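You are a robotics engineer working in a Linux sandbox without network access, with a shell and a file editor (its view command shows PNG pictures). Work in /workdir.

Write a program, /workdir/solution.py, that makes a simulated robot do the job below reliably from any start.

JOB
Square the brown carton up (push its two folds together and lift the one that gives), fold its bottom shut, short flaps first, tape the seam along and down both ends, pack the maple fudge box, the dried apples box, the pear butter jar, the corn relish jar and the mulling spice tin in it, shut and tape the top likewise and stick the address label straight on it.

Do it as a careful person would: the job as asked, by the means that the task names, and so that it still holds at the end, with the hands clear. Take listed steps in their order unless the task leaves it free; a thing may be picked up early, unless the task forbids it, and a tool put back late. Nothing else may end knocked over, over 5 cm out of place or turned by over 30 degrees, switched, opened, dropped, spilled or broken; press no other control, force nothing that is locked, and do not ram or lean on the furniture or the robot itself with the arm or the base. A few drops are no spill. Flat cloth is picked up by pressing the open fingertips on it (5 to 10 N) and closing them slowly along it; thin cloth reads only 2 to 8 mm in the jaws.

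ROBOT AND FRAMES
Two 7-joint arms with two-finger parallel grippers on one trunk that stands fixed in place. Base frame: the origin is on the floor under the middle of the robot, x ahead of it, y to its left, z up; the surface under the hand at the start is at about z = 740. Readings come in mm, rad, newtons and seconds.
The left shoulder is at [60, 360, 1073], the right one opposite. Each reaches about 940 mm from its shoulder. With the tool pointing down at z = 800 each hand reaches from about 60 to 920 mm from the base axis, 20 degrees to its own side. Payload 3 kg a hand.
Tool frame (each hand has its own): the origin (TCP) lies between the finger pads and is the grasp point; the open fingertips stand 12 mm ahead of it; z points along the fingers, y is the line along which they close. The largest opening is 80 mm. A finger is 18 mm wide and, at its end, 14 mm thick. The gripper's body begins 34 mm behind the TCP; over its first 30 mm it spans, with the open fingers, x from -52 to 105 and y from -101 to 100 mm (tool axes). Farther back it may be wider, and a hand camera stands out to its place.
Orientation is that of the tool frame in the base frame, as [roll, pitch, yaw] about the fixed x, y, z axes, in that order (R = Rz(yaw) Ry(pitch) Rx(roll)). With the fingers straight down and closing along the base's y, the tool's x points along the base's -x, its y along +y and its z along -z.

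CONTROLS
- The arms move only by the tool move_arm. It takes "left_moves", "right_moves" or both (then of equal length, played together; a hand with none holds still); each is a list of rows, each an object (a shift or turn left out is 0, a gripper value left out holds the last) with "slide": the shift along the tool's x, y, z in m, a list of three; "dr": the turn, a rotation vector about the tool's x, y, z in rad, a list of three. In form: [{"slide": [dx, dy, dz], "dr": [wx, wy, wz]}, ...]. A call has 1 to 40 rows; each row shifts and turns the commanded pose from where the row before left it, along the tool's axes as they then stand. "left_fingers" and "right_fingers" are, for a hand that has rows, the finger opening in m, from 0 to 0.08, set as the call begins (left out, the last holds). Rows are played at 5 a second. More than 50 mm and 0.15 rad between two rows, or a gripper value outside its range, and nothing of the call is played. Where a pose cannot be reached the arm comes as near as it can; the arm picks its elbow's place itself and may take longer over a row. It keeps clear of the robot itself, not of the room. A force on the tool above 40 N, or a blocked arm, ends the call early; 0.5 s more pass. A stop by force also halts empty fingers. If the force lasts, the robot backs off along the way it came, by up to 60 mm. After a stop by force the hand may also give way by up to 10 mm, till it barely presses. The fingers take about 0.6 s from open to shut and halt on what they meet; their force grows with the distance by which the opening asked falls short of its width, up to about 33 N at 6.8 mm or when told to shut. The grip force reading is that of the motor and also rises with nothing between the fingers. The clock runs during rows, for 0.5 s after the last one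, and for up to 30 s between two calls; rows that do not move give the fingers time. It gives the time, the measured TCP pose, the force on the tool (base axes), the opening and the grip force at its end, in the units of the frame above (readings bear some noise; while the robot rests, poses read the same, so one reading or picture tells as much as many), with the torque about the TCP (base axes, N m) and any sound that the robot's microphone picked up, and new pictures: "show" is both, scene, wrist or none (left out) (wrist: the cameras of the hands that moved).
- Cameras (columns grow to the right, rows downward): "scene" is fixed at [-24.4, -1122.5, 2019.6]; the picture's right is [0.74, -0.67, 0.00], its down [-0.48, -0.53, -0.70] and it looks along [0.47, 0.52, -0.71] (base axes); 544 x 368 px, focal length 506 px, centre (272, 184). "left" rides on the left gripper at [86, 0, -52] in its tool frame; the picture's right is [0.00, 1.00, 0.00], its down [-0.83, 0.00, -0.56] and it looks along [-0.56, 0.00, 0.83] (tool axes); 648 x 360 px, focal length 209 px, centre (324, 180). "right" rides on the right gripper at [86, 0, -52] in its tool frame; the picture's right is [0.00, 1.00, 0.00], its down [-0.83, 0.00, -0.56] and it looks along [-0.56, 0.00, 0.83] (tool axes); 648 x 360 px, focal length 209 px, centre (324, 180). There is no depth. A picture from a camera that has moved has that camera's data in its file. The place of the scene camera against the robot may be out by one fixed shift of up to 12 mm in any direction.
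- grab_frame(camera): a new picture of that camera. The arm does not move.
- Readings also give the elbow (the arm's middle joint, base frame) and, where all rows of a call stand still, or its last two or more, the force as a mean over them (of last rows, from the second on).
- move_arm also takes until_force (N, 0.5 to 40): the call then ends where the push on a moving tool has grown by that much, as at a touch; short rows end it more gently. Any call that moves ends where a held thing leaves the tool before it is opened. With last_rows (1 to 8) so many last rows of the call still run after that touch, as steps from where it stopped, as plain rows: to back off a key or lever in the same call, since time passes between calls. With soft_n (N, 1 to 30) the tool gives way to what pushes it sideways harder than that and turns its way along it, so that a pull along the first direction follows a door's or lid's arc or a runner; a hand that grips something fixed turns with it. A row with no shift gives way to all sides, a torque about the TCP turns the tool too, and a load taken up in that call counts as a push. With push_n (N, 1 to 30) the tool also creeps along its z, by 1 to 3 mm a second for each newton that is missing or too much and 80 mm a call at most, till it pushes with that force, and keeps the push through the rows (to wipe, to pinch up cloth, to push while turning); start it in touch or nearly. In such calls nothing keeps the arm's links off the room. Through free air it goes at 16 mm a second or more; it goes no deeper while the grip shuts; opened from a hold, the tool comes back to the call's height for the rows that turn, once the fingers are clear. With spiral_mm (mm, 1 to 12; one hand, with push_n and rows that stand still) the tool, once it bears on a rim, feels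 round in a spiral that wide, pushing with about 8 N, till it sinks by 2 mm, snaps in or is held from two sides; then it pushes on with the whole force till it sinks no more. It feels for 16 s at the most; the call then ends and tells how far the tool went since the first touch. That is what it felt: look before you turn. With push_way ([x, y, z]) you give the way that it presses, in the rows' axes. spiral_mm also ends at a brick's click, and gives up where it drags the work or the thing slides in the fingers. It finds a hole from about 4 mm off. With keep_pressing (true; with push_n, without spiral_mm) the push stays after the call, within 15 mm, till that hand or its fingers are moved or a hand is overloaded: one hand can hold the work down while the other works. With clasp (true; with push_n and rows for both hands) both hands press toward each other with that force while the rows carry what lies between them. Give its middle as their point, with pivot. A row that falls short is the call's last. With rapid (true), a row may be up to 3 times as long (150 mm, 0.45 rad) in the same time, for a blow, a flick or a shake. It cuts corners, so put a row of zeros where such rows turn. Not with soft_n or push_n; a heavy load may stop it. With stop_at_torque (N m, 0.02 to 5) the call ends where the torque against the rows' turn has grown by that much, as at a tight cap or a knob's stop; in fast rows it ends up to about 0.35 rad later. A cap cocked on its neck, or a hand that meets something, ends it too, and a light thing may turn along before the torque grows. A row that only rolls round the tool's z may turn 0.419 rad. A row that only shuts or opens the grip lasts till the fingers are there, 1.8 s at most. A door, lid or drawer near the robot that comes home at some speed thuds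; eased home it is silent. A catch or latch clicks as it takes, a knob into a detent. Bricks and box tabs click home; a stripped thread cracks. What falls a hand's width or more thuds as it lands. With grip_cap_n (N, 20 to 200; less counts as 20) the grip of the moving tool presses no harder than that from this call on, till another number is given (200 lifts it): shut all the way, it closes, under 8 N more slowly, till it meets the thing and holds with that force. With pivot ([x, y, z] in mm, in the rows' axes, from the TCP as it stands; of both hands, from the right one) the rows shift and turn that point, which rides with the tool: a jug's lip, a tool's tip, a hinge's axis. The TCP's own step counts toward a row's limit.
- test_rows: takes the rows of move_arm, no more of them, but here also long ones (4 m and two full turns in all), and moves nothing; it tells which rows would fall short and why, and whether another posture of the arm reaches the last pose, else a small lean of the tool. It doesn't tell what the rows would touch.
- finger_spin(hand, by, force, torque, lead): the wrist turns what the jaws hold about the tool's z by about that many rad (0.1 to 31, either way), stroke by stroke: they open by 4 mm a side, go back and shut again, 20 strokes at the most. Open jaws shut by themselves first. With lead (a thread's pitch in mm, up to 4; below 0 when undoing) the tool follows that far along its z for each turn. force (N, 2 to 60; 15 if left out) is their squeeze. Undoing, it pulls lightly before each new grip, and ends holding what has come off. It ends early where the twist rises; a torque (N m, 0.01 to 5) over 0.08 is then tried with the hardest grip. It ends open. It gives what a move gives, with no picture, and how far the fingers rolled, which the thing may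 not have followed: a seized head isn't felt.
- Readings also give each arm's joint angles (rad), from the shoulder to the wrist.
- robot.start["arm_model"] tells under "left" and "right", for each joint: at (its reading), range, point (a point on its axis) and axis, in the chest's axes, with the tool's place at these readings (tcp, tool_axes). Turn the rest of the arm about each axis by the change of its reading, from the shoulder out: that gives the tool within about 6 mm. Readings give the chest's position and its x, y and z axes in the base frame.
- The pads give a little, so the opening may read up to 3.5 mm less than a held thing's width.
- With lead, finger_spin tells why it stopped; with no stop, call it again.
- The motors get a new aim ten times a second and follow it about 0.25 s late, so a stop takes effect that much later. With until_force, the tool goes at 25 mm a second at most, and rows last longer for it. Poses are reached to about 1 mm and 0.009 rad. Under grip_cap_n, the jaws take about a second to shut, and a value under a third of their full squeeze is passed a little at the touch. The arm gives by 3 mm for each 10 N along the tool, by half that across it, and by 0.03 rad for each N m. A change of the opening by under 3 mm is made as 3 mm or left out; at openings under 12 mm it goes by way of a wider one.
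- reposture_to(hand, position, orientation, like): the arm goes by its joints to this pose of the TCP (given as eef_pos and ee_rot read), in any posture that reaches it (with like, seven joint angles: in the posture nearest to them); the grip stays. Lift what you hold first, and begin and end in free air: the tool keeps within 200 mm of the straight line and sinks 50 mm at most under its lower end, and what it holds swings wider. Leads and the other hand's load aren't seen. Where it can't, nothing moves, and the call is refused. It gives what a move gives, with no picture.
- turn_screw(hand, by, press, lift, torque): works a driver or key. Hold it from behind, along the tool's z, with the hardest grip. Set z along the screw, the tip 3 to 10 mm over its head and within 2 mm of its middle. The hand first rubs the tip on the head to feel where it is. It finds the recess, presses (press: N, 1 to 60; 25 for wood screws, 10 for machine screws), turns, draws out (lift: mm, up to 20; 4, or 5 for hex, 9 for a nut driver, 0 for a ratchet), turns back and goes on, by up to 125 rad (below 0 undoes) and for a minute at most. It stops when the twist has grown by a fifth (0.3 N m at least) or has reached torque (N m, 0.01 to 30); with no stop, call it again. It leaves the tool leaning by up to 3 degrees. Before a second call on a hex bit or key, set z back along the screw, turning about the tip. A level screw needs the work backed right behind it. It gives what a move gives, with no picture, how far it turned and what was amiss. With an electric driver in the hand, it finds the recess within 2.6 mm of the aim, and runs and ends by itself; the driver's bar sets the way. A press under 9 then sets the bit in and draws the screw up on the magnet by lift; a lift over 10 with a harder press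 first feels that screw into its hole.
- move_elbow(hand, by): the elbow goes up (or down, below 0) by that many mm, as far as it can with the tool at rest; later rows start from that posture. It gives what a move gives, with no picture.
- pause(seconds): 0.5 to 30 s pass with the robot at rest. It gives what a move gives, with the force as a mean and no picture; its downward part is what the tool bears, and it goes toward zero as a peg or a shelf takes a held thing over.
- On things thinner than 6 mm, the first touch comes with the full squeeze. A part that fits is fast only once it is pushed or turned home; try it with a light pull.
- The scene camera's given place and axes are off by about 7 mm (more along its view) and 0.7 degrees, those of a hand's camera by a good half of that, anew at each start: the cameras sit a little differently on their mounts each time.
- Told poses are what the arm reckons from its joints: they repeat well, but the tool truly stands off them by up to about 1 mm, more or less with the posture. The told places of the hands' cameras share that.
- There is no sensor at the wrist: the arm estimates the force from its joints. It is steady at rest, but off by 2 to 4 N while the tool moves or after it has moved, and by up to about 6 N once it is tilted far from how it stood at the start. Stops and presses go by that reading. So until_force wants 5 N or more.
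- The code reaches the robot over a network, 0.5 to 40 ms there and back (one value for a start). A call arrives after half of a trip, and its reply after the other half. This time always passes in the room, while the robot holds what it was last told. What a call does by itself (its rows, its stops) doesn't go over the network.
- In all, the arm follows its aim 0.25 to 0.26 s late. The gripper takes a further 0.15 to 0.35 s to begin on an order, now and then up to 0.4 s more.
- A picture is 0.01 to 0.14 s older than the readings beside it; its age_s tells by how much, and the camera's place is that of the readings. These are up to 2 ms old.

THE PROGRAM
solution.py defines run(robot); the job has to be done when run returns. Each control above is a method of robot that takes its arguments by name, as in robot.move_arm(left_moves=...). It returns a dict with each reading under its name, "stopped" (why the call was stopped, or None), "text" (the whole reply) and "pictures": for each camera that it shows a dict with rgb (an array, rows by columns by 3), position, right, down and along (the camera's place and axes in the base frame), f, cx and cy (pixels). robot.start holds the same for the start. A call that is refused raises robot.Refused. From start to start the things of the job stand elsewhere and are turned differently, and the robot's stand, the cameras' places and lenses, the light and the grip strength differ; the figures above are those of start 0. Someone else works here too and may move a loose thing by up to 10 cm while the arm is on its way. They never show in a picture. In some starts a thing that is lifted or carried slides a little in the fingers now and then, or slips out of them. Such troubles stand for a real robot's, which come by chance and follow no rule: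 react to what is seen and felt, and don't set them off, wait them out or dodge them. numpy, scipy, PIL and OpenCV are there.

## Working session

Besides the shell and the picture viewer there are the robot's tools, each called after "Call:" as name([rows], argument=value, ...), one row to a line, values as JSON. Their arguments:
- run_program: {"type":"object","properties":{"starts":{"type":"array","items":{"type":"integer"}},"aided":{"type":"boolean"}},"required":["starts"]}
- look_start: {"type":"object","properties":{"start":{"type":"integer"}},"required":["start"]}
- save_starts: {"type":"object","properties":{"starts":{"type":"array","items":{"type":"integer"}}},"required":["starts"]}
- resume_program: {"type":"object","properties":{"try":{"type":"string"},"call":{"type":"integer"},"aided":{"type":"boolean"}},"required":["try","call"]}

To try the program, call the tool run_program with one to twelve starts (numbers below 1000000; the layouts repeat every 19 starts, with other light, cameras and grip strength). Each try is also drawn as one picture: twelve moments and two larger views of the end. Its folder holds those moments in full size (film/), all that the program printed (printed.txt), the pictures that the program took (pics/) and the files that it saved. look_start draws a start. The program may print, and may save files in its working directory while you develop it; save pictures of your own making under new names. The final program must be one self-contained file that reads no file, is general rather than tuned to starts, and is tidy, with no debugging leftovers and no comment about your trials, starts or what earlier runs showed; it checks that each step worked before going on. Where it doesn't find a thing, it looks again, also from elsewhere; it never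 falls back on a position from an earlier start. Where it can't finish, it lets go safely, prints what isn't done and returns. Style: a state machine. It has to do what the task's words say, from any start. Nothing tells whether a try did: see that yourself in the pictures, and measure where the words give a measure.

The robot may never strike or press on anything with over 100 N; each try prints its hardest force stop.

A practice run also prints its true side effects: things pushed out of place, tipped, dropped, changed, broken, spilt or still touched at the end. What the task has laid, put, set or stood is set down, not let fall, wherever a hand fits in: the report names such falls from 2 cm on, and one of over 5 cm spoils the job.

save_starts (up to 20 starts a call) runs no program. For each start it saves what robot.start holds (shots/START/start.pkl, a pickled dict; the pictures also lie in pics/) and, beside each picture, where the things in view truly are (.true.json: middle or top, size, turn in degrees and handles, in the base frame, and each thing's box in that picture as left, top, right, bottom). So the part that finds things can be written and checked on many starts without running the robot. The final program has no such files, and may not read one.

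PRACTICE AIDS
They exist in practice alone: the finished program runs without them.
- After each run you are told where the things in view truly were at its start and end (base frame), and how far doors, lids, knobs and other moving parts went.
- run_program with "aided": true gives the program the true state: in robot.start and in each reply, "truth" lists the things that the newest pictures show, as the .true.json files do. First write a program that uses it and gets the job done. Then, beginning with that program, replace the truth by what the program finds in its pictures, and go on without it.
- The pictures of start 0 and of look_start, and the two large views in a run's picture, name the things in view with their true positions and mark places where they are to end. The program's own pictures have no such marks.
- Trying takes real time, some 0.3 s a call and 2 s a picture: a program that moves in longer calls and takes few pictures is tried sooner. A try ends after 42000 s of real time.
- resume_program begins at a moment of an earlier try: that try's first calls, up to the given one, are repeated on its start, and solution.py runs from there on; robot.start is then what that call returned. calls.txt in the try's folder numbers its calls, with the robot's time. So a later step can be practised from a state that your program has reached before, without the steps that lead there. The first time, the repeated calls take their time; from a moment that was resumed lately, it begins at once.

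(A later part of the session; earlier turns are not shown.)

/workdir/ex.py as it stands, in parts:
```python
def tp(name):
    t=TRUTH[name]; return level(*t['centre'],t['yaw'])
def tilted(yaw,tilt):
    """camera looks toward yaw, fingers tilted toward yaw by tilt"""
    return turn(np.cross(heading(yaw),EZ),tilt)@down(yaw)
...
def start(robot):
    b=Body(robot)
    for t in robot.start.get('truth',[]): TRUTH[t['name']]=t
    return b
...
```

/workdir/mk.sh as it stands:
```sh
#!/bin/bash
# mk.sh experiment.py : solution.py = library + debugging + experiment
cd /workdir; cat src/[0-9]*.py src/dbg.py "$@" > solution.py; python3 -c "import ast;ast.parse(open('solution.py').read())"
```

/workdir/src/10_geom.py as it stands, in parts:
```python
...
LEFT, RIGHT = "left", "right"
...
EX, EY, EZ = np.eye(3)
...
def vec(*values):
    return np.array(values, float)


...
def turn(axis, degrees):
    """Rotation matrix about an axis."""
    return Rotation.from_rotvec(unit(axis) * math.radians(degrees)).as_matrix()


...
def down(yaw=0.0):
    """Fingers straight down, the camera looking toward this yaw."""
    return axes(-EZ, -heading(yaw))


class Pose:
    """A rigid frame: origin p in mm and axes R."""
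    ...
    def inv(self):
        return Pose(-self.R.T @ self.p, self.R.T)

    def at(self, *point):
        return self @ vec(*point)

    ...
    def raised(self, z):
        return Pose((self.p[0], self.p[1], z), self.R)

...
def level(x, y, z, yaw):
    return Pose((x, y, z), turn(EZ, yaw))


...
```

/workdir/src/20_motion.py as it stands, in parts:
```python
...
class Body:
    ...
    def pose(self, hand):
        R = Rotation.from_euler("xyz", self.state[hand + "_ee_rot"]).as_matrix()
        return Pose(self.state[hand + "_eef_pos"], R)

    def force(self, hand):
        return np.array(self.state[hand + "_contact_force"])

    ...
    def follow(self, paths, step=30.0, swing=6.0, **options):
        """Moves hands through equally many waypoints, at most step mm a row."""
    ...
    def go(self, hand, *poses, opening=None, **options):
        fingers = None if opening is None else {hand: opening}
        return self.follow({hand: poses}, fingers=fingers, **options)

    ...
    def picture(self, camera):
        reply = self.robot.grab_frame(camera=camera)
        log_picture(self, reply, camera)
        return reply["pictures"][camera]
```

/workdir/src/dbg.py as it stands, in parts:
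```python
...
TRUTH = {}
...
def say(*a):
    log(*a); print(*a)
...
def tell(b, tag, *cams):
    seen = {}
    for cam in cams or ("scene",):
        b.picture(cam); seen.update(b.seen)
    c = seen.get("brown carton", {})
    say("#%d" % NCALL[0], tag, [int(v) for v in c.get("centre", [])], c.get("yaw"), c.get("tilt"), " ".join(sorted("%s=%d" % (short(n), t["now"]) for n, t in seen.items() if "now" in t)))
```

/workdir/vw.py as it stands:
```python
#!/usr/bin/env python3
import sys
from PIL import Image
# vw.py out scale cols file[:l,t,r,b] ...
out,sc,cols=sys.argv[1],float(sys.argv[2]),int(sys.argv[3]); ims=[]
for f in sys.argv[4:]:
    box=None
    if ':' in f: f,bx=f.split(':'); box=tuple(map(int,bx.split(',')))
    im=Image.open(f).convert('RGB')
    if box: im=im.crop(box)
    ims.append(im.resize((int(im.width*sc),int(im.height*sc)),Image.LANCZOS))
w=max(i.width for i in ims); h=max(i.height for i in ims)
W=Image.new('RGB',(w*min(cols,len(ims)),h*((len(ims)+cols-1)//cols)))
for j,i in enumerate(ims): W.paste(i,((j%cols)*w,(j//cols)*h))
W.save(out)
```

View /workdir/v/a.png

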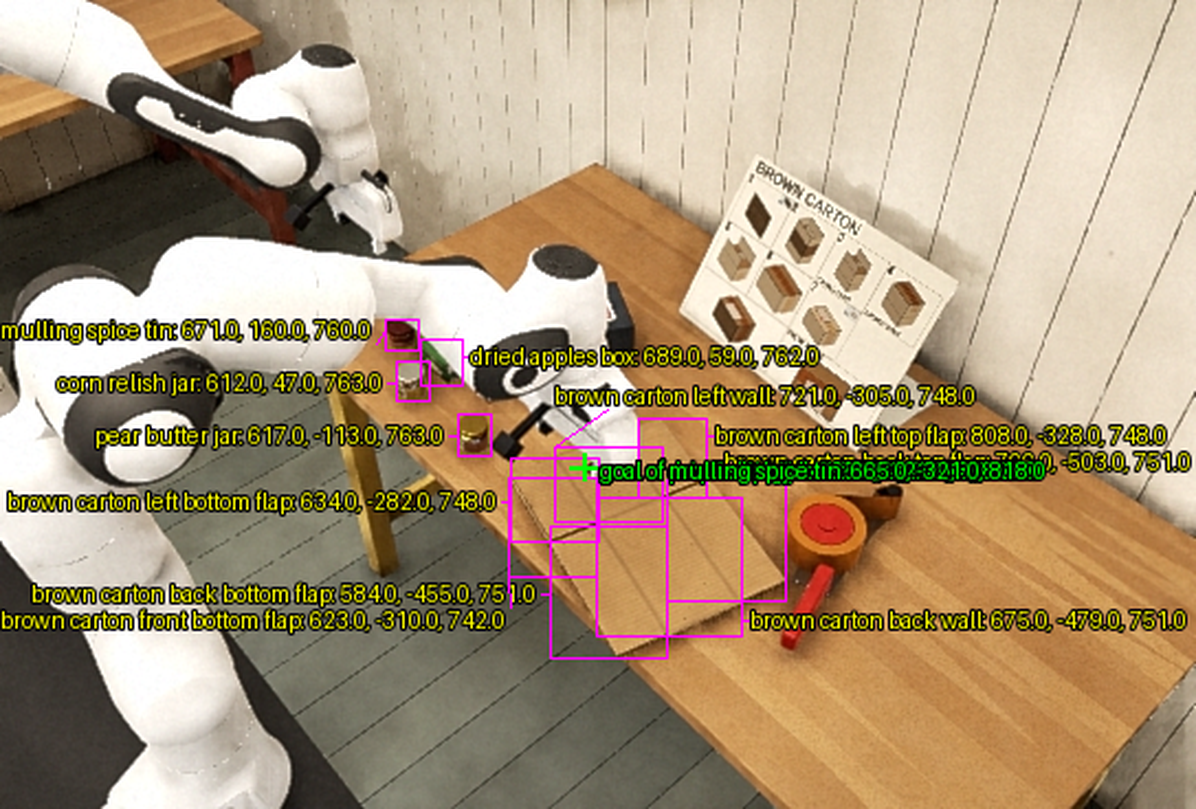

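```bash
cd /workdir; cat >> ex.py <<'EOF'
def drag(b,to):
    c=tp('brown carton'); G=Pose((110,0,0),down(90))
    g=(c@G); t=to@G
    b.go(RIGHT,g.raised(900),g.raised(775),opening=80)
    b.go(RIGHT,g.raised(757),step=4)
    b.go(RIGHT,t.raised(757),step=12,swing=3)
    b.go(RIGHT,t.raised(800))
EOF
cat > e1.py <<'EOF'
def run(robot):
    b=start(robot); TRUTH['brown carton']=dict(centre=[727,-182,742],yaw=-106)
    to=level(640,-120,742,-90)
    drag(b,to); tell(b,'dragged',RIGHT,'scene')
    c=tp('brown carton'); y=c.yaw
    L=lambda x,z,t=28: Pose(c.at(x,0,0)*vec(1,1,0)+EZ*z,tilted(y,t))
    R=lambda x,z,t=0: Pose(c.at(x,0,0)*vec(1,1,0)+EZ*z,tilted(y+180,t))
    b.follow({LEFT:[L(-135,900),L(-135,770)],RIGHT:[R(285,850),R(285,770)]},fingers={LEFT:60,RIGHT:60})
    b.follow({LEFT:[L(-135,756),L(-122,756)],RIGHT:[R(285,754),R(268,754)]},step=5)
    tell(b,'touch',LEFT,RIGHT)
    for a in (5,10,20,30,45,60):
        x=105+152*math.cos(math.radians(a)); z=745+152*math.sin(math.radians(a))
        b.go(RIGHT,R(x+8,max(754,z+2),min(30,a)),step=6,swing=4)
        say(b.force(LEFT),b.force(RIGHT)); tell(b,'a=%d'%a,'scene',RIGHT)
EOF
./mk.sh ex.py e1.py
```

```text
(no output)
```

Call:
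resume_program(try="007_start9", call=15, aided=true)

```text
start 9: the program ran to its end; ended at 66 s after 28 calls; force stops 0; side effects: none; picture: runs/013_start9/film.png
truly, at the start (base frame, mm): brown carton middle [727.0, -182.0, 742.0], turned -106.0 degrees; maple fudge box middle [707.0, 4.0, 758.0], turned 53.0 degrees; brown carton inside top [680.0, -169.0, 818.0], turned -106.0 degrees; dried apples box middle [704.0, 121.0, 762.0], turned 91.0 degrees; pear butter jar middle [726.0, 271.0, 763.0], turned 123.0 degrees; corn relish jar middle [620.0, 98.0, 763.0], turned -109.0 degrees; mulling spice tin middle [610.0, 195.0, 760.0], turned 166.0 degrees; address label middle [881.0, 99.0, 815.0], turned -112.0 degrees; brown carton back bottom flap middle [596.0, -301.0, 751.0], turned to 0.0 degrees (shut 90.0, open 0.0); brown carton back wall middle [687.0, -327.0, 751.0], turned to 178.0 degrees (shut 90.0, open 0.0); brown carton front bottom flap middle [637.0, -157.0, 742.0], turned to 0.0 degrees (shut 90.0, open 0.0); brown carton back top flap middle [777.0, -352.0, 751.0], turned to 0.0 degrees (shut 90.0, open 0.0); brown carton left bottom flap middle [649.0, -129.0, 748.0], turned to 0.0 degrees (shut 90.0, open 0.0); brown carton left wall middle [735.0, -153.0, 748.0], turned to 2.0 degrees (shut 90.0, open 0.0); label feeder middle [905.0, 89.0, 777.0], turned -112.0 degrees; brown carton front top flap middle [818.0, -208.0, 742.0], turned to 0.0 degrees (shut 90.0, open 0.0)
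truly, at the end (base frame, mm): brown carton middle [644.0, -121.0, 742.0], turned -90.0 degrees; brown carton inside top [594.0, -120.0, 818.0], turned -90.0 degrees; corn relish jar middle [601.0, 371.0, 763.0], turned -89.0 degrees; address label middle [881.0, 99.0, 815.0], turned -112.0 degrees; brown carton left wall middle [644.0, -90.0, 748.0], turned to 2.0 degrees (shut 90.0, open 0.0); brown carton left top flap middle [734.0, -91.0, 748.0], turned to 0.0 degrees (shut 90.0, open 0.0); brown carton left bottom flap middle [554.0, -90.0, 748.0], turned to 0.0 degrees (shut 90.0, open 0.0); brown carton back wall middle [644.0, -270.0, 751.0], turned to 178.0 degrees (shut 90.0, open 0.0); brown carton front top flap middle [738.0, -121.0, 742.0], turned to 0.0 degrees (shut 90.0, open 0.0); brown carton front bottom flap middle [550.0, -120.0, 742.0], turned to 0.0 degrees (shut 90.0, open 0.0); brown carton back bottom flap middle [550.0, -270.0, 751.0], turned to 0.0 degrees (shut 90.0, open 0.0); brown carton back top flap middle [737.0, -271.0, 751.0], turned to 0.0 degrees (shut 90.0, open 0.0); label feeder middle [905.0, 89.0, 777.0], turned -112.0 degrees; red tape gun middle [765.0, -576.0, 769.0], turned 21.0 degrees; leaflet middle [1085.0, -356.0, 873.0], turned -98.0 degrees
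truly, parts that move: brown carton back bottom flap turns from 90 (shut) to 0 (open) degrees: 0 at the start, 0 to 0 on the way, 0 at the end; brown carton back wall turns from 90 (shut) to 0 (open) degrees: 178 at the start, 178 to 178 on the way, 178 at the end; brown carton front bottom flap turns from 90 (shut) to 0 (open) degrees: 0 at the start, 0 to 0 on the way, 0 at the end; brown carton back top flap turns from 90 (shut) to 0 (open) degrees: 0 at the start, 0 to 0 on the way, 0 at the end; brown carton left bottom flap turns from 90 (shut) to 0 (open) degrees: 0 at the start, 0 to 0 on the way, 0 at the end; brown carton left wall turns from 90 (shut) to 0 (open) degrees: 2 at the start, 2 to 2 on the way, 2 at the end; brown carton front top flap turns from 90 (shut) to 0 (open) degrees: 0 at the start, 0 to 0 on the way, 0 at the end; brown carton left top flap turns from 90 (shut) to 0 (open) degrees: 0 at the start, 0 to 0 on the way, 0 at the end
#6 dragged [644, -121, 742] -90.0 0 fb=0 ft=0 kb=0 kt=0 kw=178 lb=0 lt=0 lw=2
#10 touch [644, -121, 742] -90.0 0 fb=0 ft=0 kb=0 kt=0 kw=178 lb=0 lt=0 lw=2 rb=0 rt=0 rw=2
[ 0.6  0.  -0.2] [ 0.6 -1.9 -0.1]
#13 a=5 [644, -121, 742] -90.0 0 fb=0 ft=0 kb=0 kt=0 kw=178 lb=0 lt=0 lw=2 rb=0 rt=0 rw=2
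[ 1.3 -0.7 -0.4] [-0.9 -1.8 -0.9]
#16 a=10 [644, -121, 742] -90.0 0 fb=0 ft=0 kb=0 kt=0 kw=178 lb=0 lt=0 lw=2 rb=0 rt=0 rw=2
[ 0.8 -0.4 -0.4] [-1.9  0.4 -0.9]
#19 a=20 [644, -121, 742] -90.0 0 fb=0 ft=0 kb=0 kt=0 kw=178 lb=0 lt=0 lw=2 rb=0 rt=0 rw=2
[ 1.1 -0.3  0.2] [-1.9 -0.3 -0.8]
#22 a=30 [644, -121, 742] -90.0 0 kb=0 kt=0 kw=178 lb=0 lt=0 lw=2 rb=0 rt=0 rw=2
[ 1.6 -0.7  0. ] [-2.7 -0.1 -1.2]
#25 a=45 [644, -121, 742] -90.0 0 fb=0 ft=0 kb=0 kw=178 lb=0 lt=0 lw=2 rb=0 rt=0 rw=2
[ 1.2 -0.1  0. ] [-0.6 -1.5 -0.2]
#28 a=60 [644, -121, 742] -90.0 0 fb=0 ft=0 kb=0 kt=0 kw=178 lb=0 lt=0 lw=2 rb=0 rt=0 rw=2
```

```bash
cd /workdir; cat runs/013_start9/log.txt | grep -v picture | cut -c1-200; ls runs/013_start9/pics; python3 vw.py v/a.png 1 2 $(ls runs/013_start9/pics/*left.png | tail -1) $(ls runs/013_start9/pics/*right.png | tail -7 | head -3)
```

```text
  #1 t=45 R[ 697 -288  776] e[0.1 0.2 0.6]/0.2 F[-1.7 -1.1  1.1] w80.1 
  #2 t=46 R[ 697 -288  765] e[0.  0.1 7.7]/0.2 F[-7.3 -0.6 18.6] w79.7 
  #3 t=48 R[ 643 -231  765] e[ 3.1 -0.9  7.7]/0.5 F[ 2.6 -4.  14.7] w80.1 
  #4 t=49 R[ 639 -230  800] e[-0.9 -0.5 -0.5]/0.3 F[-0.4 -0.3 -0.6] w80.1 
#6 dragged [644, -121, 742] -90.0 0 fb=0 ft=0 kb=0 kt=0 kw=178 lb=0 lt=0 lw=2
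  #7 t=54 L[646  13 770] e[ 2.2 -0.7 -0.2]/0.2 F[ 0.7 -0.2  0.7] w60.0 R[ 643 -407  770] e[-1.  -0.7  0.1]/0.2 F[-0.9 -0.4  2.1] w60.0 
  #8 t=56 L[646   0 756] e[ 1.8 -0.6 -0.2]/0.3 F[1.2 0.7 0.1] w60.0 R[ 644 -390  754] e[-0.1 -0.6  0.1]/0.2 F[-1.7 -1.9  0.1] w60.0 
#10 touch [644, -121, 742] -90.0 0 fb=0 ft=0 kb=0 kt=0 kw=178 lb=0 lt=0 lw=2 rb=0 rt=0 rw=2
  #11 t=57 R[ 643 -386  760] e[-0.7 -0.9 -0. ]/0.3 F[ 0.6 -1.9 -0.1] w60.0 
[ 0.6  0.  -0.2] [ 0.6 -1.9 -0.1]
#13 a=5 [644, -121, 742] -90.0 0 fb=0 ft=0 kb=0 kt=0 kw=178 lb=0 lt=0 lw=2 rb=0 rt=0 rw=2
  #14 t=59 R[ 644 -385  773] e[-0.4 -0.9 -0.2]/0.2 F[-0.9 -1.8 -0.9] w60.0 
[ 1.3 -0.7 -0.4] [-0.9 -1.8 -0.9]
#16 a=10 [644, -121, 742] -90.0 0 fb=0 ft=0 kb=0 kt=0 kw=178 lb=0 lt=0 lw=2 rb=0 rt=0 rw=2
  #17 t=60 R[ 643 -378  799] e[-0.7 -1.2  0.1]/0.3 F[-1.9  0.4 -0.9] w60.0 
[ 0.8 -0.4 -0.4] [-1.9  0.4 -0.9]
#19 a=20 [644, -121, 742] -90.0 0 fb=0 ft=0 kb=0 kt=0 kw=178 lb=0 lt=0 lw=2 rb=0 rt=0 rw=2
  #20 t=62 R[ 643 -367  823] e[-0.6 -1.  -0.3]/0.3 F[-1.9 -0.3 -0.8] w60.0 
[ 1.1 -0.3  0.2] [-1.9 -0.3 -0.8]
#22 a=30 [644, -121, 742] -90.0 0 kb=0 kt=0 kw=178 lb=0 lt=0 lw=2 rb=0 rt=0 rw=2
  #23 t=64 R[ 643 -343  854] e[-0.7 -1.4 -0.7]/0.3 F[-2.7 -0.1 -1.2] w60.0 
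[ 1.6 -0.7  0. ] [-2.7 -0.1 -1.2]
#25 a=45 [644, -121, 742] -90.0 0 fb=0 ft=0 kb=0 kw=178 lb=0 lt=0 lw=2 rb=0 rt=0 rw=2
  #26 t=66 R[ 643 -311  878] e[-0.7 -1.1 -0.9]/0.3 F[-0.6 -1.5 -0.2] w60.0 
[ 1.2 -0.1  0. ] [-0.6 -1.5 -0.2]
#28 a=60 [644, -121, 742] -90.0 0 fb=0 ft=0 kb=0 kt=0 kw=178 lb=0 lt=0 lw=2 rb=0 rt=0 rw=2
029_right.json
029_right.png
030_scene.json
030_scene.png
034_left.json
034_left.png
035_right.json
035_right.png
037_scene.json
037_scene.png
038_right.json
038_right.png
040_scene.json
040_scene.png
041_right.json
041_right.png
043_scene.json
043_scene.png
044_right.json
044_right.png
046_scene.json
046_scene.png
047_right.json
047_right.png
049_scene.json
049_scene.png
050_right.json
050_right.png
052_scene.json
052_scene.png
053_right.json
053_right.png
```

View /workdir/v/a.png

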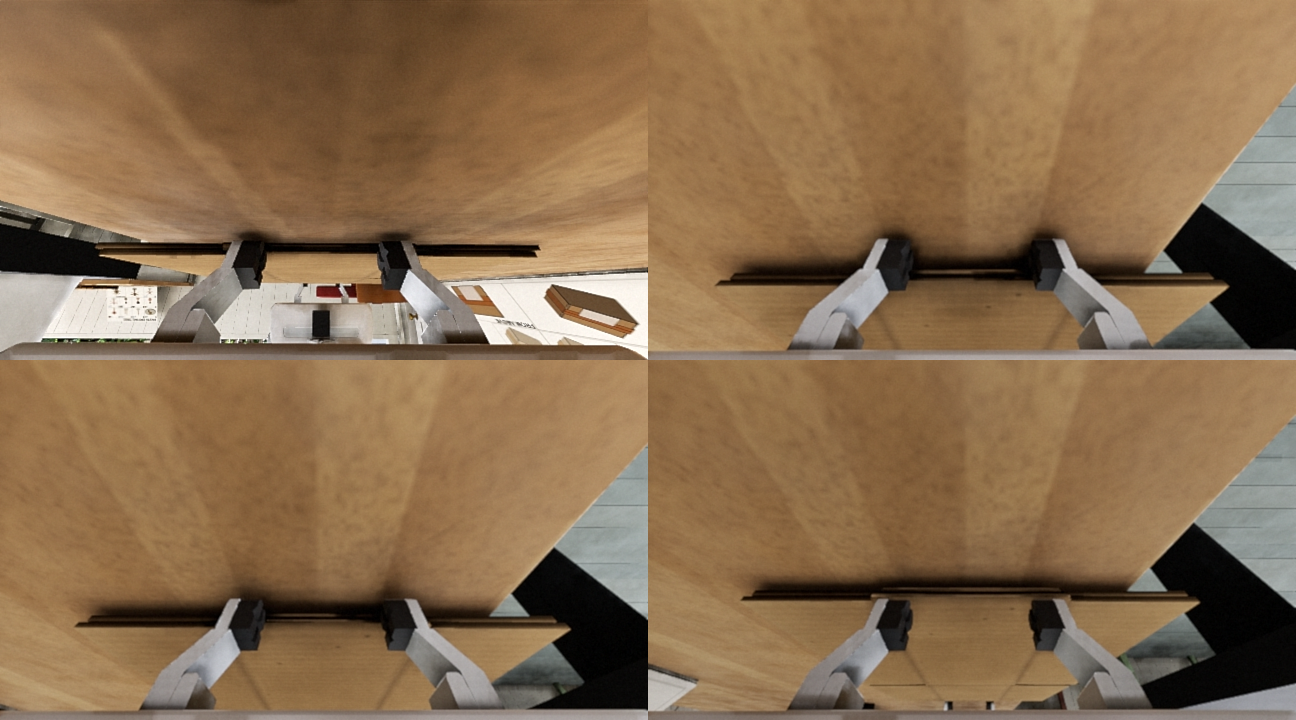

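```bash
cd /workdir; cat runs/013_start9/calls.txt | sed -n 15,30p; cat > e1.py <<'EOF'
def run(robot):
    b=start(robot); c=level(644,-121,742,-90); y=c.yaw
    L=lambda x,z,t=28: Pose(c.at(x,0,0)*vec(1,1,0)+EZ*z,tilted(y,t))
    R=lambda x,z,t=0: Pose(c.at(x,0,0)*vec(1,1,0)+EZ*z,tilted(y+180,t))
    b.follow({LEFT:[L(-119,756)],RIGHT:[R(258,754)]},step=3)
    say(b.pose(LEFT).p,b.pose(RIGHT).p,b.force(LEFT),b.force(RIGHT))
    tell(b,'touch',RIGHT)
    for a in (4,8,14,20,30,45,60):
        x=105+152*math.cos(math.radians(a)); z=745+152*math.sin(math.radians(a))
        b.go(RIGHT,R(x+1,max(754,z+4),min(30,a)),step=4,swing=4)
        say(b.force(LEFT),b.force(RIGHT)); tell(b,'a=%d'%a,'scene')
EOF
./mk.sh ex.py e1.py
```

```text
15 42.1 s move_arm
16 44.9 s move_arm
17 46.4 s move_arm
18 48.4 s move_arm
19 49.3 s move_arm
20 49.3 s grab_frame
21 49.4 s grab_frame
22 54.1 s move_arm
23 56.3 s move_arm
24 56.3 s grab_frame
25 56.4 s grab_frame
26 57.3 s move_arm
27 57.4 s grab_frame
28 57.4 s grab_frame
29 58.6 s move_arm
30 58.6 s grab_frame
```

Call:
resume_program(try="013_start9", call=23, aided=true)

```text
start 9: the program ran to its end; ended at 70 s after 16 calls; force stops 0; side effects: none; picture: runs/014_start9/film.png
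truly, at the start (base frame, mm): brown carton middle [727.0, -182.0, 742.0], turned -106.0 degrees; maple fudge box middle [707.0, 4.0, 758.0], turned 53.0 degrees; brown carton inside top [680.0, -169.0, 818.0], turned -106.0 degrees; dried apples box middle [704.0, 121.0, 762.0], turned 91.0 degrees; pear butter jar middle [726.0, 271.0, 763.0], turned 123.0 degrees; corn relish jar middle [620.0, 98.0, 763.0], turned -109.0 degrees; mulling spice tin middle [610.0, 195.0, 760.0], turned 166.0 degrees; address label middle [881.0, 99.0, 815.0], turned -112.0 degrees; brown carton back bottom flap middle [596.0, -301.0, 751.0], turned to 0.0 degrees (shut 90.0, open 0.0); brown carton back wall middle [687.0, -327.0, 751.0], turned to 178.0 degrees (shut 90.0, open 0.0); brown carton front bottom flap middle [637.0, -157.0, 742.0], turned to 0.0 degrees (shut 90.0, open 0.0); brown carton back top flap middle [777.0, -352.0, 751.0], turned to 0.0 degrees (shut 90.0, open 0.0); brown carton left bottom flap middle [649.0, -129.0, 748.0], turned to 0.0 degrees (shut 90.0, open 0.0); brown carton left wall middle [735.0, -153.0, 748.0], turned to 2.0 degrees (shut 90.0, open 0.0); label feeder middle [905.0, 89.0, 777.0], turned -112.0 degrees; brown carton front top flap middle [818.0, -208.0, 742.0], turned to 0.0 degrees (shut 90.0, open 0.0)
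truly, at the end (base frame, mm): maple fudge box middle [690.0, 370.0, 758.0], turned 0.0 degrees; brown carton inside top [594.0, -116.0, 818.0], turned -90.0 degrees; dried apples box middle [790.0, 370.0, 762.0], turned 180.0 degrees; pear butter jar middle [726.0, 271.0, 763.0], turned 123.0 degrees; corn relish jar middle [601.0, 371.0, 763.0], turned -89.0 degrees; address label middle [881.0, 99.0, 815.0], turned -112.0 degrees; brown carton left wall middle [644.0, -86.0, 748.0], turned to 2.0 degrees (shut 90.0, open 0.0); brown carton left bottom flap middle [554.0, -85.0, 748.0], turned to 0.0 degrees (shut 90.0, open 0.0); brown carton left top flap middle [734.0, -86.0, 748.0], turned to 0.0 degrees (shut 90.0, open 0.0); brown carton back wall middle [643.0, -266.0, 751.0], turned to 178.0 degrees (shut 90.0, open 0.0); brown carton back top flap middle [737.0, -266.0, 751.0], turned to 0.0 degrees (shut 90.0, open 0.0); brown carton back bottom flap middle [550.0, -265.0, 751.0], turned to 0.0 degrees (shut 90.0, open 0.0); label feeder middle [905.0, 89.0, 777.0], turned -112.0 degrees; red tape gun middle [765.0, -576.0, 769.0], turned 21.0 degrees; leaflet middle [1085.0, -356.0, 873.0], turned -98.0 degrees
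truly, parts that move: brown carton back bottom flap turns from 90 (shut) to 0 (open) degrees: 0 at the start, 0 to 0 on the way, 0 at the end; brown carton back wall turns from 90 (shut) to 0 (open) degrees: 178 at the start, 178 to 178 on the way, 178 at the end; brown carton front bottom flap turns from 90 (shut) to 0 (open) degrees: 0 at the start, 0 to 0 on the way, 0 at the end; brown carton back top flap turns from 90 (shut) to 0 (open) degrees: 0 at the start, 0 to 0 on the way, 0 at the end; brown carton left bottom flap turns from 90 (shut) to 0 (open) degrees: 0 at the start, 0 to 0 on the way, 0 at the end; brown carton left wall turns from 90 (shut) to 0 (open) degrees: 2 at the start, 2 to 2 on the way, 2 at the end; brown carton front top flap turns from 90 (shut) to 0 (open) degrees: 0 at the start, 0 to 0 on the way, 0 at the end; brown carton left top flap turns from 90 (shut) to 0 (open) degrees: 0 at the start, 0 to 0 on the way, 0 at the end
[643.9  -1.7 756.1] [ 643.9 -379.   754. ] [ 1.6  0.5 -0.2] [-0.4 -2.7  0.7]
#2 touch [] None None fb=0 kb=0 kt=0 kw=178 lb=0 lt=0 lw=2 rb=0 rt=0 rw=2
[1.8 0.6 0.6] [-1.1 -1.2 -1. ]
#4 a=4 [] None None fb=0 kb=0 kt=0 kw=178 lb=0 rb=0 rt=0 rw=2
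[2.2 0.6 0.6] [-2.  -0.2 -0.6]
#6 a=8 [] None None fb=0 kb=0 kt=0 kw=178 lb=0 rb=0 rt=0 rw=2
[1.6 1.2 0.1] [-0.5 -1.1 -0.2]
#8 a=14 [] None None fb=0 kb=0 kt=0 kw=178 rb=0 rt=0 rw=2
[ 1.2  0.8 -0.6] [-0.8  0.7 -1.6]
#10 a=20 [] None None kb=0 kt=0 kw=178 rb=0 rt=0 rw=2
[ 1.9  1.1 -0.1] [-2.  -0.9 -2.5]
#12 a=30 [] None None kb=0 kt=0 kw=178 rb=0 rt=0 rw=2
[ 1.7  0.4 -0.8] [-0.1 -1.1 -0.8]
#14 a=45 [] None None kb=0 kt=0 kw=178 rb=0 rt=0 rw=2
[ 0.9  0.5 -1.3] [ 0.2 -0.3  0.2]
#16 a=60 [] None None kb=0 kt=0 kw=178 lt=0 rb=0 rt=0 rw=2
```

```bash
cd /workdir; cat > e1.py <<'EOF'
def run(robot):
    b=start(robot); c=level(644,-121,742,-90); y=c.yaw
    L=lambda x,z,t=28: Pose(c.at(x,0,0)*vec(1,1,0)+EZ*z,tilted(y,t))
    R=lambda x,z,t=0: Pose(c.at(x,0,0)*vec(1,1,0)+EZ*z,tilted(y+180,t))
    b.follow({LEFT:[L(-119,756)],RIGHT:[R(262,754)]},step=3)
    b.go(RIGHT,R(235,754),step=2,until_force=7)
    say(b.pose(LEFT).p,b.pose(RIGHT).p,b.force(LEFT),b.force(RIGHT))
    x0=(c.inv()@b.pose(RIGHT).p)[0]
    tell(b,'touch',RIGHT,LEFT)
    for a in (4,8,14,20,30,45,60):
        x=x0-152+152*math.cos(math.radians(a)); z=745+152*math.sin(math.radians(a))
        b.go(RIGHT,R(x-2,max(754,z+4),min(30,a)),step=4,swing=4)
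        say(b.force(LEFT),b.force(RIGHT)); tell(b,'a=%d'%a,'scene')
EOF
./mk.sh ex.py e1.py
```

```text
(no output)
```

Call:
resume_program(try="013_start9", call=23, aided=true)

```text
start 9: the program ran to its end; ended at 72 s after 18 calls; force stops 0; side effects: parcel left is still touched; picture: runs/015_start9/film.png
truly, at the start (base frame, mm): brown carton middle [727.0, -182.0, 742.0], turned -106.0 degrees; maple fudge box middle [707.0, 4.0, 758.0], turned 53.0 degrees; brown carton inside top [680.0, -169.0, 818.0], turned -106.0 degrees; dried apples box middle [704.0, 121.0, 762.0], turned 91.0 degrees; pear butter jar middle [726.0, 271.0, 763.0], turned 123.0 degrees; corn relish jar middle [620.0, 98.0, 763.0], turned -109.0 degrees; mulling spice tin middle [610.0, 195.0, 760.0], turned 166.0 degrees; address label middle [881.0, 99.0, 815.0], turned -112.0 degrees; brown carton back bottom flap middle [596.0, -301.0, 751.0], turned to 0.0 degrees (shut 90.0, open 0.0); brown carton back wall middle [687.0, -327.0, 751.0], turned to 178.0 degrees (shut 90.0, open 0.0); brown carton front bottom flap middle [637.0, -157.0, 742.0], turned to 0.0 degrees (shut 90.0, open 0.0); brown carton back top flap middle [777.0, -352.0, 751.0], turned to 0.0 degrees (shut 90.0, open 0.0); brown carton left bottom flap middle [649.0, -129.0, 748.0], turned to 0.0 degrees (shut 90.0, open 0.0); brown carton left wall middle [735.0, -153.0, 748.0], turned to 2.0 degrees (shut 90.0, open 0.0); label feeder middle [905.0, 89.0, 777.0], turned -112.0 degrees; brown carton front top flap middle [818.0, -208.0, 742.0], turned to 0.0 degrees (shut 90.0, open 0.0)
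truly, at the end (base frame, mm): brown carton middle [644.0, -111.0, 742.0], turned -90.0 degrees; brown carton inside top [594.0, -111.0, 818.0], turned -90.0 degrees; corn relish jar middle [601.0, 371.0, 763.0], turned -89.0 degrees; address label middle [881.0, 99.0, 815.0], turned -112.0 degrees; brown carton left wall middle [644.0, -81.0, 748.0], turned to 2.0 degrees (shut 90.0, open 0.0); brown carton left top flap middle [734.0, -81.0, 748.0], turned to 0.0 degrees (shut 90.0, open 0.0); brown carton left bottom flap middle [554.0, -81.0, 748.0], turned to 0.0 degrees (shut 90.0, open 0.0); brown carton back wall middle [644.0, -261.0, 751.0], turned to 178.0 degrees (shut 90.0, open 0.0); brown carton front top flap middle [738.0, -111.0, 742.0], turned to 0.0 degrees (shut 90.0, open 0.0); brown carton front bottom flap middle [550.0, -111.0, 742.0], turned to 0.0 degrees (shut 90.0, open 0.0); brown carton back top flap middle [738.0, -261.0, 751.0], turned to 0.0 degrees (shut 90.0, open 0.0); brown carton back bottom flap middle [550.0, -261.0, 751.0], turned to 0.0 degrees (shut 90.0, open 0.0); label feeder middle [905.0, 89.0, 777.0], turned -112.0 degrees; red tape gun middle [765.0, -576.0, 769.0], turned 21.0 degrees; leaflet middle [1085.0, -356.0, 873.0], turned -98.0 degrees
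truly, parts that move: brown carton back bottom flap turns from 90 (shut) to 0 (open) degrees: 0 at the start, 0 to 0 on the way, 0 at the end; brown carton back wall turns from 90 (shut) to 0 (open) degrees: 178 at the start, 178 to 178 on the way, 178 at the end; brown carton front bottom flap turns from 90 (shut) to 0 (open) degrees: 0 at the start, 0 to 0 on the way, 0 at the end; brown carton back top flap turns from 90 (shut) to 0 (open) degrees: 0 at the start, 0 to 0 on the way, 0 at the end; brown carton left bottom flap turns from 90 (shut) to 0 (open) degrees: 0 at the start, 0 to 0 on the way, 0 at the end; brown carton left wall turns from 90 (shut) to 0 (open) degrees: 2 at the start, 2 to 2 on the way, 2 at the end; brown carton front top flap turns from 90 (shut) to 0 (open) degrees: 0 at the start, 0 to 0 on the way, 0 at the end; brown carton right wall turns from 90 (shut) to 0 (open) degrees: 2 at the start, 2 to 2 on the way, 2 at the end
[645.   -1.  757.7] [ 643.9 -375.8  754.7] [1.8 0.  1.1] [ 0.  -2.8 -0.7]
#4 touch [644, -112, 742] -90.0 0 fb=0 ft=0 kb=0 kt=0 kw=178 lb=0 lt=0 lw=2 rb=0 rt=0 rw=2
[2.  2.6 2.2] [-0.6 -3.7 -1.3]
#6 a=4 [644, -110, 742] -90.0 0 fb=0 ft=0 kb=0 kt=0 kw=178 lb=0 lt=0 lw=2 rb=0 rt=0 rw=2
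[2.1 0.2 3.4] [-0.8 -0.5 -1.2]
#8 a=8 [644, -111, 742] -90.0 0 fb=0 ft=0 kb=0 kt=0 kw=178 lb=0 lt=0 lw=2 rb=0 rt=0 rw=2
[2.  0.2 3.2] [-1.7 -0.6 -1.4]
#10 a=14 [644, -111, 742] -90.0 0 fb=0 ft=0 kb=0 kt=0 kw=178 lb=0 lt=0 lw=2 rb=0 rt=0 rw=2
[1.6 0.3 3.5] [-1.9 -1.2 -2.3]
#12 a=20 [644, -111, 742] -90.0 0 fb=0 ft=0 kb=0 kt=0 kw=178 lb=0 lt=0 lw=2 rb=0 rt=0 rw=2
[ 1.8 -0.1  3.3] [ 0.3 -1.9 -0.5]
#14 a=30 [644, -111, 742] -90.0 0 fb=0 ft=0 kb=0 kt=0 kw=178 lb=0 lt=0 lw=2 rb=0 rt=0 rw=2
[ 1.8 -0.3  3.4] [-1.3 -0.8 -1. ]
#16 a=45 [644, -111, 742] -90.0 0 fb=0 ft=0 kb=0 kt=0 kw=178 lb=0 lt=0 lw=2 rb=0 rt=0 rw=2
[ 1.9 -0.1  3.2] [-0.1 -0.8 -0.7]
#18 a=60 [644, -111, 742] -90.0 0 fb=0 ft=0 kb=0 kt=0 kw=178 lb=0 lt=0 lw=2 rb=0 rt=0 rw=2
```

```bash
cd /workdir; cat >> ex.py <<'EOF'
def place(point,R,at):
    return Pose(vec(*at)-R@vec(*point),R)
EOF
cat > e1.py <<'EOF'
def run(robot):
    b=start(robot); c=level(644,-121,0,-90); y=c.yaw; ax=c.R[:,1]
    L=lambda x,z,t=8: place((-9,0,12),tilted(y,t),c.at(x,0,z))
    R=lambda x,z,t=12: place((0,-40,12),turn(ax,t)@down(y+90),c.at(x,0,z))
    b.follow({LEFT:[L(-120,770)],RIGHT:[R(275,790)]},fingers={LEFT:60,RIGHT:80})
    b.follow({LEFT:[L(-112,744),L(-107,744)],RIGHT:[R(270,744.5),R(262,744.5)]},step=5)
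    b.go(RIGHT,R(235,744.5),step=2,until_force=10)
    say(b.pose(LEFT).p,b.pose(RIGHT).p,b.force(LEFT),b.force(RIGHT))
    x0=(c.inv()@b.pose(RIGHT).at(0,-40,12))[0]
    tell(b,'touch %.1f'%x0,RIGHT,LEFT)
    for a in (2,4,8,14,20,30,45,60):
        x=x0-152+152*math.cos(math.radians(a)); z=742+152*math.sin(math.radians(a))
        b.go(RIGHT,R(x-5,max(744.5,z-2),12+a/3),step=4,swing=4)
        say(b.force(LEFT),b.force(RIGHT)); tell(b,'a=%d'%a,'scene')
EOF
./mk.sh ex.py e1.py
```

```text
(no output)
```

Call:
resume_program(try="013_start9", call=23, aided=true)

```text
start 9: the program ran to its end; ended at 80 s after 21 calls; force stops 0; side effects: parcel left is still touched; parcel right is still touched; parcel back is still touched; picture: runs/016_start9/film.png
truly, at the start (base frame, mm): brown carton middle [727.0, -182.0, 742.0], turned -106.0 degrees; maple fudge box middle [707.0, 4.0, 758.0], turned 53.0 degrees; brown carton inside top [680.0, -169.0, 818.0], turned -106.0 degrees; dried apples box middle [704.0, 121.0, 762.0], turned 91.0 degrees; pear butter jar middle [726.0, 271.0, 763.0], turned 123.0 degrees; corn relish jar middle [620.0, 98.0, 763.0], turned -109.0 degrees; mulling spice tin middle [610.0, 195.0, 760.0], turned 166.0 degrees; address label middle [881.0, 99.0, 815.0], turned -112.0 degrees; brown carton back bottom flap middle [596.0, -301.0, 751.0], turned to 0.0 degrees (shut 90.0, open 0.0); brown carton back wall middle [687.0, -327.0, 751.0], turned to 178.0 degrees (shut 90.0, open 0.0); brown carton front bottom flap middle [637.0, -157.0, 742.0], turned to 0.0 degrees (shut 90.0, open 0.0); brown carton back top flap middle [777.0, -352.0, 751.0], turned to 0.0 degrees (shut 90.0, open 0.0);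 brown carton left bottom flap middle [649.0, -129.0, 748.0], turned to 0.0 degrees (shut 90.0, open 0.0); brown carton left wall middle [735.0, -153.0, 748.0], turned to 2.0 degrees (shut 90.0, open 0.0); label feeder middle [905.0, 89.0, 777.0], turned -112.0 degrees; brown carton front top flap middle [818.0, -208.0, 742.0], turned to 0.0 degrees (shut 90.0, open 0.0)
truly, at the end (base frame, mm): brown carton middle [649.0, -93.0, 787.0], turned -91.0 degrees; brown carton inside top [600.0, -58.0, 856.0], turned -91.0 degrees; address label middle [881.0, 99.0, 815.0], turned -112.0 degrees; brown carton back wall middle [647.0, -223.0, 861.0], turned to 178.0 degrees (shut 90.0, open 0.0); brown carton left wall middle [649.0, -63.0, 780.0], turned to 2.0 degrees (shut 90.0, open 0.0); brown carton right bottom flap middle [557.0, -252.0, 868.0], turned to -0.0 degrees (shut 90.0, open 0.0); brown carton back bottom flap middle [553.0, -222.0, 861.0], turned to 0.0 degrees (shut 90.0, open 0.0); brown carton left bottom flap middle [559.0, -61.0, 780.0], turned to 0.0 degrees (shut 90.0, open 0.0); brown carton back top flap middle [741.0, -225.0, 861.0], turned to 0.0 degrees (shut 90.0, open 0.0); brown carton left top flap middle [739.0, -64.0, 780.0], turned to 0.0 degrees (shut 90.0, open 0.0); brown carton front bottom flap middle [555.0, -91.0, 787.0], turned to 0.0 degrees (shut 90.0, open 0.0); brown carton front top flap middle [743.0, -94.0, 787.0], turned to 0.0 degrees (shut 90.0, open 0.0); label feeder middle [905.0, 89.0, 777.0], turned -112.0 degrees; red tape gun middle [765.0, -576.0, 769.0], turned 21.0 degrees
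truly, parts that move: brown carton back bottom flap turns from 90 (shut) to 0 (open) degrees: 0 at the start, 0 to 0 on the way, 0 at the end; brown carton back wall turns from 90 (shut) to 0 (open) degrees: 178 at the start, 178 to 178 on the way, 178 at the end; brown carton front bottom flap turns from 90 (shut) to 0 (open) degrees: 0 at the start, 0 to 0 on the way, 0 at the end; brown carton back top flap turns from 90 (shut) to 0 (open) degrees: 0 at the start, 0 to 0 on the way, 0 at the end; brown carton left bottom flap turns from 90 (shut) to 0 (open) degrees: 0 at the start, 0 to 0 on the way, 0 at the end; brown carton left wall turns from 90 (shut) to 0 (open) degrees: 2 at the start, 2 to 2 on the way, 2 at the end; brown carton front top flap turns from 90 (shut) to 0 (open) degrees: 0 at the start, 0 to 0 on the way, 0 at the end; brown carton right wall turns from 90 (shut) to 0 (open) degrees: 2 at the start, 2 to 2 on the way, 2 at the end
[645.2  -0.9 759.2] [ 643.6 -328.4  765. ] [0.7 0.9 2.8] [-1.5 -2.1 -0.4]
#5 touch 244.1 [647, -110, 742] -92.0 0 fb=0 ft=0 kb=0 kt=0 kw=178 lb=0 lt=0 lw=2
[0.8 1.3 3. ] [-0.8 -4.7  0.1]
#7 a=2 [647, -108, 742] -92.0 0 fb=0 ft=0 kb=0 kt=0 kw=178 lb=0 lt=0 lw=2
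[0.9 1.5 3.3] [-1.7 -3.9 -1.8]
#9 a=4 [647, -107, 743] -92.0 1 fb=0 ft=0 kb=0 kt=0 kw=178 lb=0 lt=0 lw=2
[0.9 1.7 3.8] [ 0.  -4.4 -1.2]
#11 a=8 [647, -106, 746] -92.0 2 fb=0 ft=0 kb=0 kt=0 kw=178 lb=0 lt=0 lw=2
[0.8 2.5 3.9] [ 0.7 -4.1 -1. ]
#13 a=14 [647, -104, 751] -92.0 5 fb=0 ft=0 kb=0 kt=0 kw=178 lb=0 lt=0 lw=2
[0.9 4.3 5.7] [ 0.5 -6.1 -1.5]
#15 a=20 [647, -102, 755] -92.0 7 fb=0 ft=0 kb=0 kt=0 kw=178 lb=0 lt=0 lw=2
[-0.6  7.5  9.2] [ -0.8 -10.8  -0.1]
#17 a=30 [647, -98, 763] -91.0 12 fb=0 ft=0 kb=0 kt=0 kw=178 lb=0 lt=0 lw=2 rb=0
[1.5 3.3 8.2] [-0.8 -0.2 -2.4]
#19 a=45 [648, -97, 777] -91.0 20 fb=0 ft=0 kb=0 kt=0 kw=178 lb=0 lt=0 lw=2 rb=0
[-0.6  7.9 11.8] [-0.8 -7.2  0.6]
#21 a=60 [649, -93, 787] -91.0 26 fb=0 ft=0 kb=0 kt=0 kw=178 lb=0 lt=0 lw=2 rb=0
```

```bash
cd /workdir; cat > e1.py <<'EOF'
def run(robot):
    b=start(robot); c=level(644,-121,0,-90); y=c.yaw; ax=c.R[:,1]
    L=lambda x,z,t=0: place((-9,0,12),tilted(y,t),c.at(x,0,z))
    R=lambda x,z,t=8: place((0,-40,12),turn(ax,t)@down(y+90),c.at(x,0,z))
    b.follow({LEFT:[L(-120,770)],RIGHT:[R(275,790)]},fingers={LEFT:60,RIGHT:80})
    b.follow({LEFT:[L(-112,744),L(-110,737)],RIGHT:[R(270,743),R(256,743)]},step=5)
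    for x in (252,248,245,242,239,236,233):
        b.go(RIGHT,R(x,743),step=2)
        say(x,c.inv()@b.pose(LEFT).at(-9,0,12),c.inv()@b.pose(RIGHT).at(0,-40,12),b.force(LEFT),b.force(RIGHT))
        tell(b,'',RIGHT)
        if TRUTH['brown carton left wall']['now']>5: break
    b.picture(LEFT)
EOF
./mk.sh ex.py e1.py
```

```text
(no output)
```

Call:
resume_program(try="013_start9", call=23, aided=true)

```text
start 9: the program ran to its end; ended at 70 s after 17 calls; force stops 0; side effects: parcel right is still touched; parcel left is still touched; picture: runs/017_start9/film.png
truly, at the start (base frame, mm): brown carton middle [727.0, -182.0, 742.0], turned -106.0 degrees; maple fudge box middle [707.0, 4.0, 758.0], turned 53.0 degrees; brown carton inside top [680.0, -169.0, 818.0], turned -106.0 degrees; dried apples box middle [704.0, 121.0, 762.0], turned 91.0 degrees; pear butter jar middle [726.0, 271.0, 763.0], turned 123.0 degrees; corn relish jar middle [620.0, 98.0, 763.0], turned -109.0 degrees; mulling spice tin middle [610.0, 195.0, 760.0], turned 166.0 degrees; address label middle [881.0, 99.0, 815.0], turned -112.0 degrees; brown carton back bottom flap middle [596.0, -301.0, 751.0], turned to 0.0 degrees (shut 90.0, open 0.0); brown carton back wall middle [687.0, -327.0, 751.0], turned to 178.0 degrees (shut 90.0, open 0.0); brown carton front bottom flap middle [637.0, -157.0, 742.0], turned to 0.0 degrees (shut 90.0, open 0.0); brown carton back top flap middle [777.0, -352.0, 751.0], turned to 0.0 degrees (shut 90.0, open 0.0); brown carton left bottom flap middle [649.0, -129.0, 748.0], turned to 0.0 degrees (shut 90.0, open 0.0); brown carton left wall middle [735.0, -153.0, 748.0], turned to 2.0 degrees (shut 90.0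, open 0.0); label feeder middle [905.0, 89.0, 777.0], turned -112.0 degrees; brown carton front top flap middle [818.0, -208.0, 742.0], turned to 0.0 degrees (shut 90.0, open 0.0)
truly, at the end (base frame, mm): brown carton middle [649.0, -109.0, 742.0], turned -92.0 degrees; dried apples box middle [790.0, 370.0, 762.0], turned 180.0 degrees; corn relish jar middle [601.0, 371.0, 763.0], turned -89.0 degrees; address label middle [881.0, 99.0, 815.0], turned -112.0 degrees; brown carton back wall middle [643.0, -259.0, 751.0], turned to 178.0 degrees (shut 90.0, open 0.0); brown carton left wall middle [650.0, -79.0, 748.0], turned to 2.1 degrees (shut 90.0, open 0.0); brown carton back top flap middle [737.0, -263.0, 751.0], turned to 0.0 degrees (shut 90.0, open 0.0); brown carton left bottom flap middle [560.0, -75.0, 748.0], turned to 0.0 degrees (shut 90.0, open 0.0); brown carton back bottom flap middle [549.0, -255.0, 751.0], turned to 0.0 degrees (shut 90.0, open 0.0); brown carton left top flap middle [740.0, -83.0, 748.0], turned to 0.0 degrees (shut 90.0, open 0.0); brown carton front bottom flap middle [555.0, -105.0, 742.0], turned to 0.0 degrees (shut 90.0, open 0.0); brown carton front top flap middle [743.0, -113.0, 742.0], turned to 0.0 degrees (shut 90.0, open 0.0); label feeder middle [905.0, 89.0, 777.0], turned -112.0 degrees; red tape gun middle [765.0, -576.0, 769.0], turned 21.0 degrees; leaflet middle [1085.0, -356.0, 873.0], turned -98.0 degrees
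truly, parts that move: brown carton back bottom flap turns from 90 (shut) to 0 (open) degrees: 0 at the start, 0 to 0 on the way, 0 at the end; brown carton back wall turns from 90 (shut) to 0 (open) degrees: 178 at the start, 178 to 178 on the way, 178 at the end; brown carton front bottom flap turns from 90 (shut) to 0 (open) degrees: 0 at the start, 0 to 0 on the way, 0 at the end; brown carton back top flap turns from 90 (shut) to 0 (open) degrees: 0 at the start, 0 to 0 on the way, 0 at the end; brown carton left bottom flap turns from 90 (shut) to 0 (open) degrees: 0 at the start, 0 to 0 on the way, 0 at the end; brown carton left wall turns from 90 (shut) to 0 (open) degrees: 2 at the start, 2 to 2.1 on the way, 2.1 at the end; brown carton front top flap turns from 90 (shut) to 0 (open) degrees: 0 at the start, 0 to 0 on the way, 0 at the end; brown carton right wall turns from 90 (shut) to 0 (open) degrees: 2 at the start, 2 to 2 on the way, 2 at the end
252 [-110.2    2.1  747.7] [252.1  -0.9 743.6] [-1.6  5.3 19.7] [-1.8 -1.4  0.1]
#4  [648, -110, 742] -92.0 0 fb=0 ft=0 kb=0 kt=0 kw=178 lb=0 lt=0 lw=2
248 [-110.1    2.2  747.7] [248.8  -0.9 744.1] [-1.1  5.1 19.4] [-1.8 -1.8 -0.9]
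#6  [648, -111, 742] -92.0 0 fb=0 ft=0 kb=0 kt=0 kw=178 lb=0 lt=0 lw=2
245 [-109.9    2.3  747.7] [245.2  -0.5 743.6] [-1.1  5.  19.5] [-1.7 -2.  -0.3]
#8  [649, -111, 742] -92.0 0 fb=0 ft=0 kb=0 kt=0 kw=178 lb=0 lt=0 lw=2
242 [-109.8    2.4  747.7] [244.4  -0.6 744. ] [-0.5  4.4 19. ] [-1.9 -5.5 -1.2]
#10  [649, -111, 742] -92.0 0 fb=0 ft=0 kb=0 kt=0 kw=178 lb=0 lt=0 lw=2
239 [-109.9    2.4  747.7] [244.2  -0.8 744.2] [-0.7  4.9 19.3] [ -0.7 -10.7  -1.1]
#12  [649, -111, 742] -92.0 0 fb=0 ft=0 kb=0 kt=0 kw=178 lb=0 lt=0 lw=2
236 [-110.1    2.5  747.7] [243.7  -1.1 744.3] [-0.5  5.4 19.5] [ -0.6 -15.3  -1.1]
#14  [649, -110, 742] -92.0 0 fb=0 ft=0 kb=0 kt=0 kw=178 lb=0 lt=0 lw=2
233 [-111.4    3.1  747.5] [242.2  -0.4 744.1] [-1.   8.4 20. ] [ -0.2 -17.9  -1.5]
#16  [649, -109, 742] -92.0 0 fb=0 ft=0 kb=0 kt=0 kw=178 lb=0 lt=0 lw=2
```

```bash
cd /workdir; cat > e1.py <<'EOF'
def run(robot):
    b=start(robot); c=level(644,-121,0,-90); y=c.yaw; ax=c.R[:,1]
    L=lambda x,z,t=0: place((-9,0,12),tilted(y,t),c.at(x,0,z))
    R=lambda x,z,t=8: place((0,-40,12),turn(ax,t)@down(y+90),c.at(x,0,z))
    b.follow({LEFT:[L(-120,770)],RIGHT:[R(270,770)]},fingers={LEFT:60,RIGHT:80})
    b.follow({LEFT:[L(-112,744),L(-110,737)],RIGHT:[R(270,743),R(260,743)]},step=5)
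    for x in (252,248,245,242,239,236,233):
        b.go(RIGHT,R(x,743),step=2)
        say(x,c.inv()@b.pose(LEFT).at(-9,0,12),c.inv()@b.pose(RIGHT).at(0,-40,12),b.force(LEFT),b.force(RIGHT))
        tell(b,'',RIGHT)
        if TRUTH['brown carton left wall']['now']>5: break
    b.picture(LEFT)
EOF
./mk.sh ex.py e1.py
```

```text
(no output)
```

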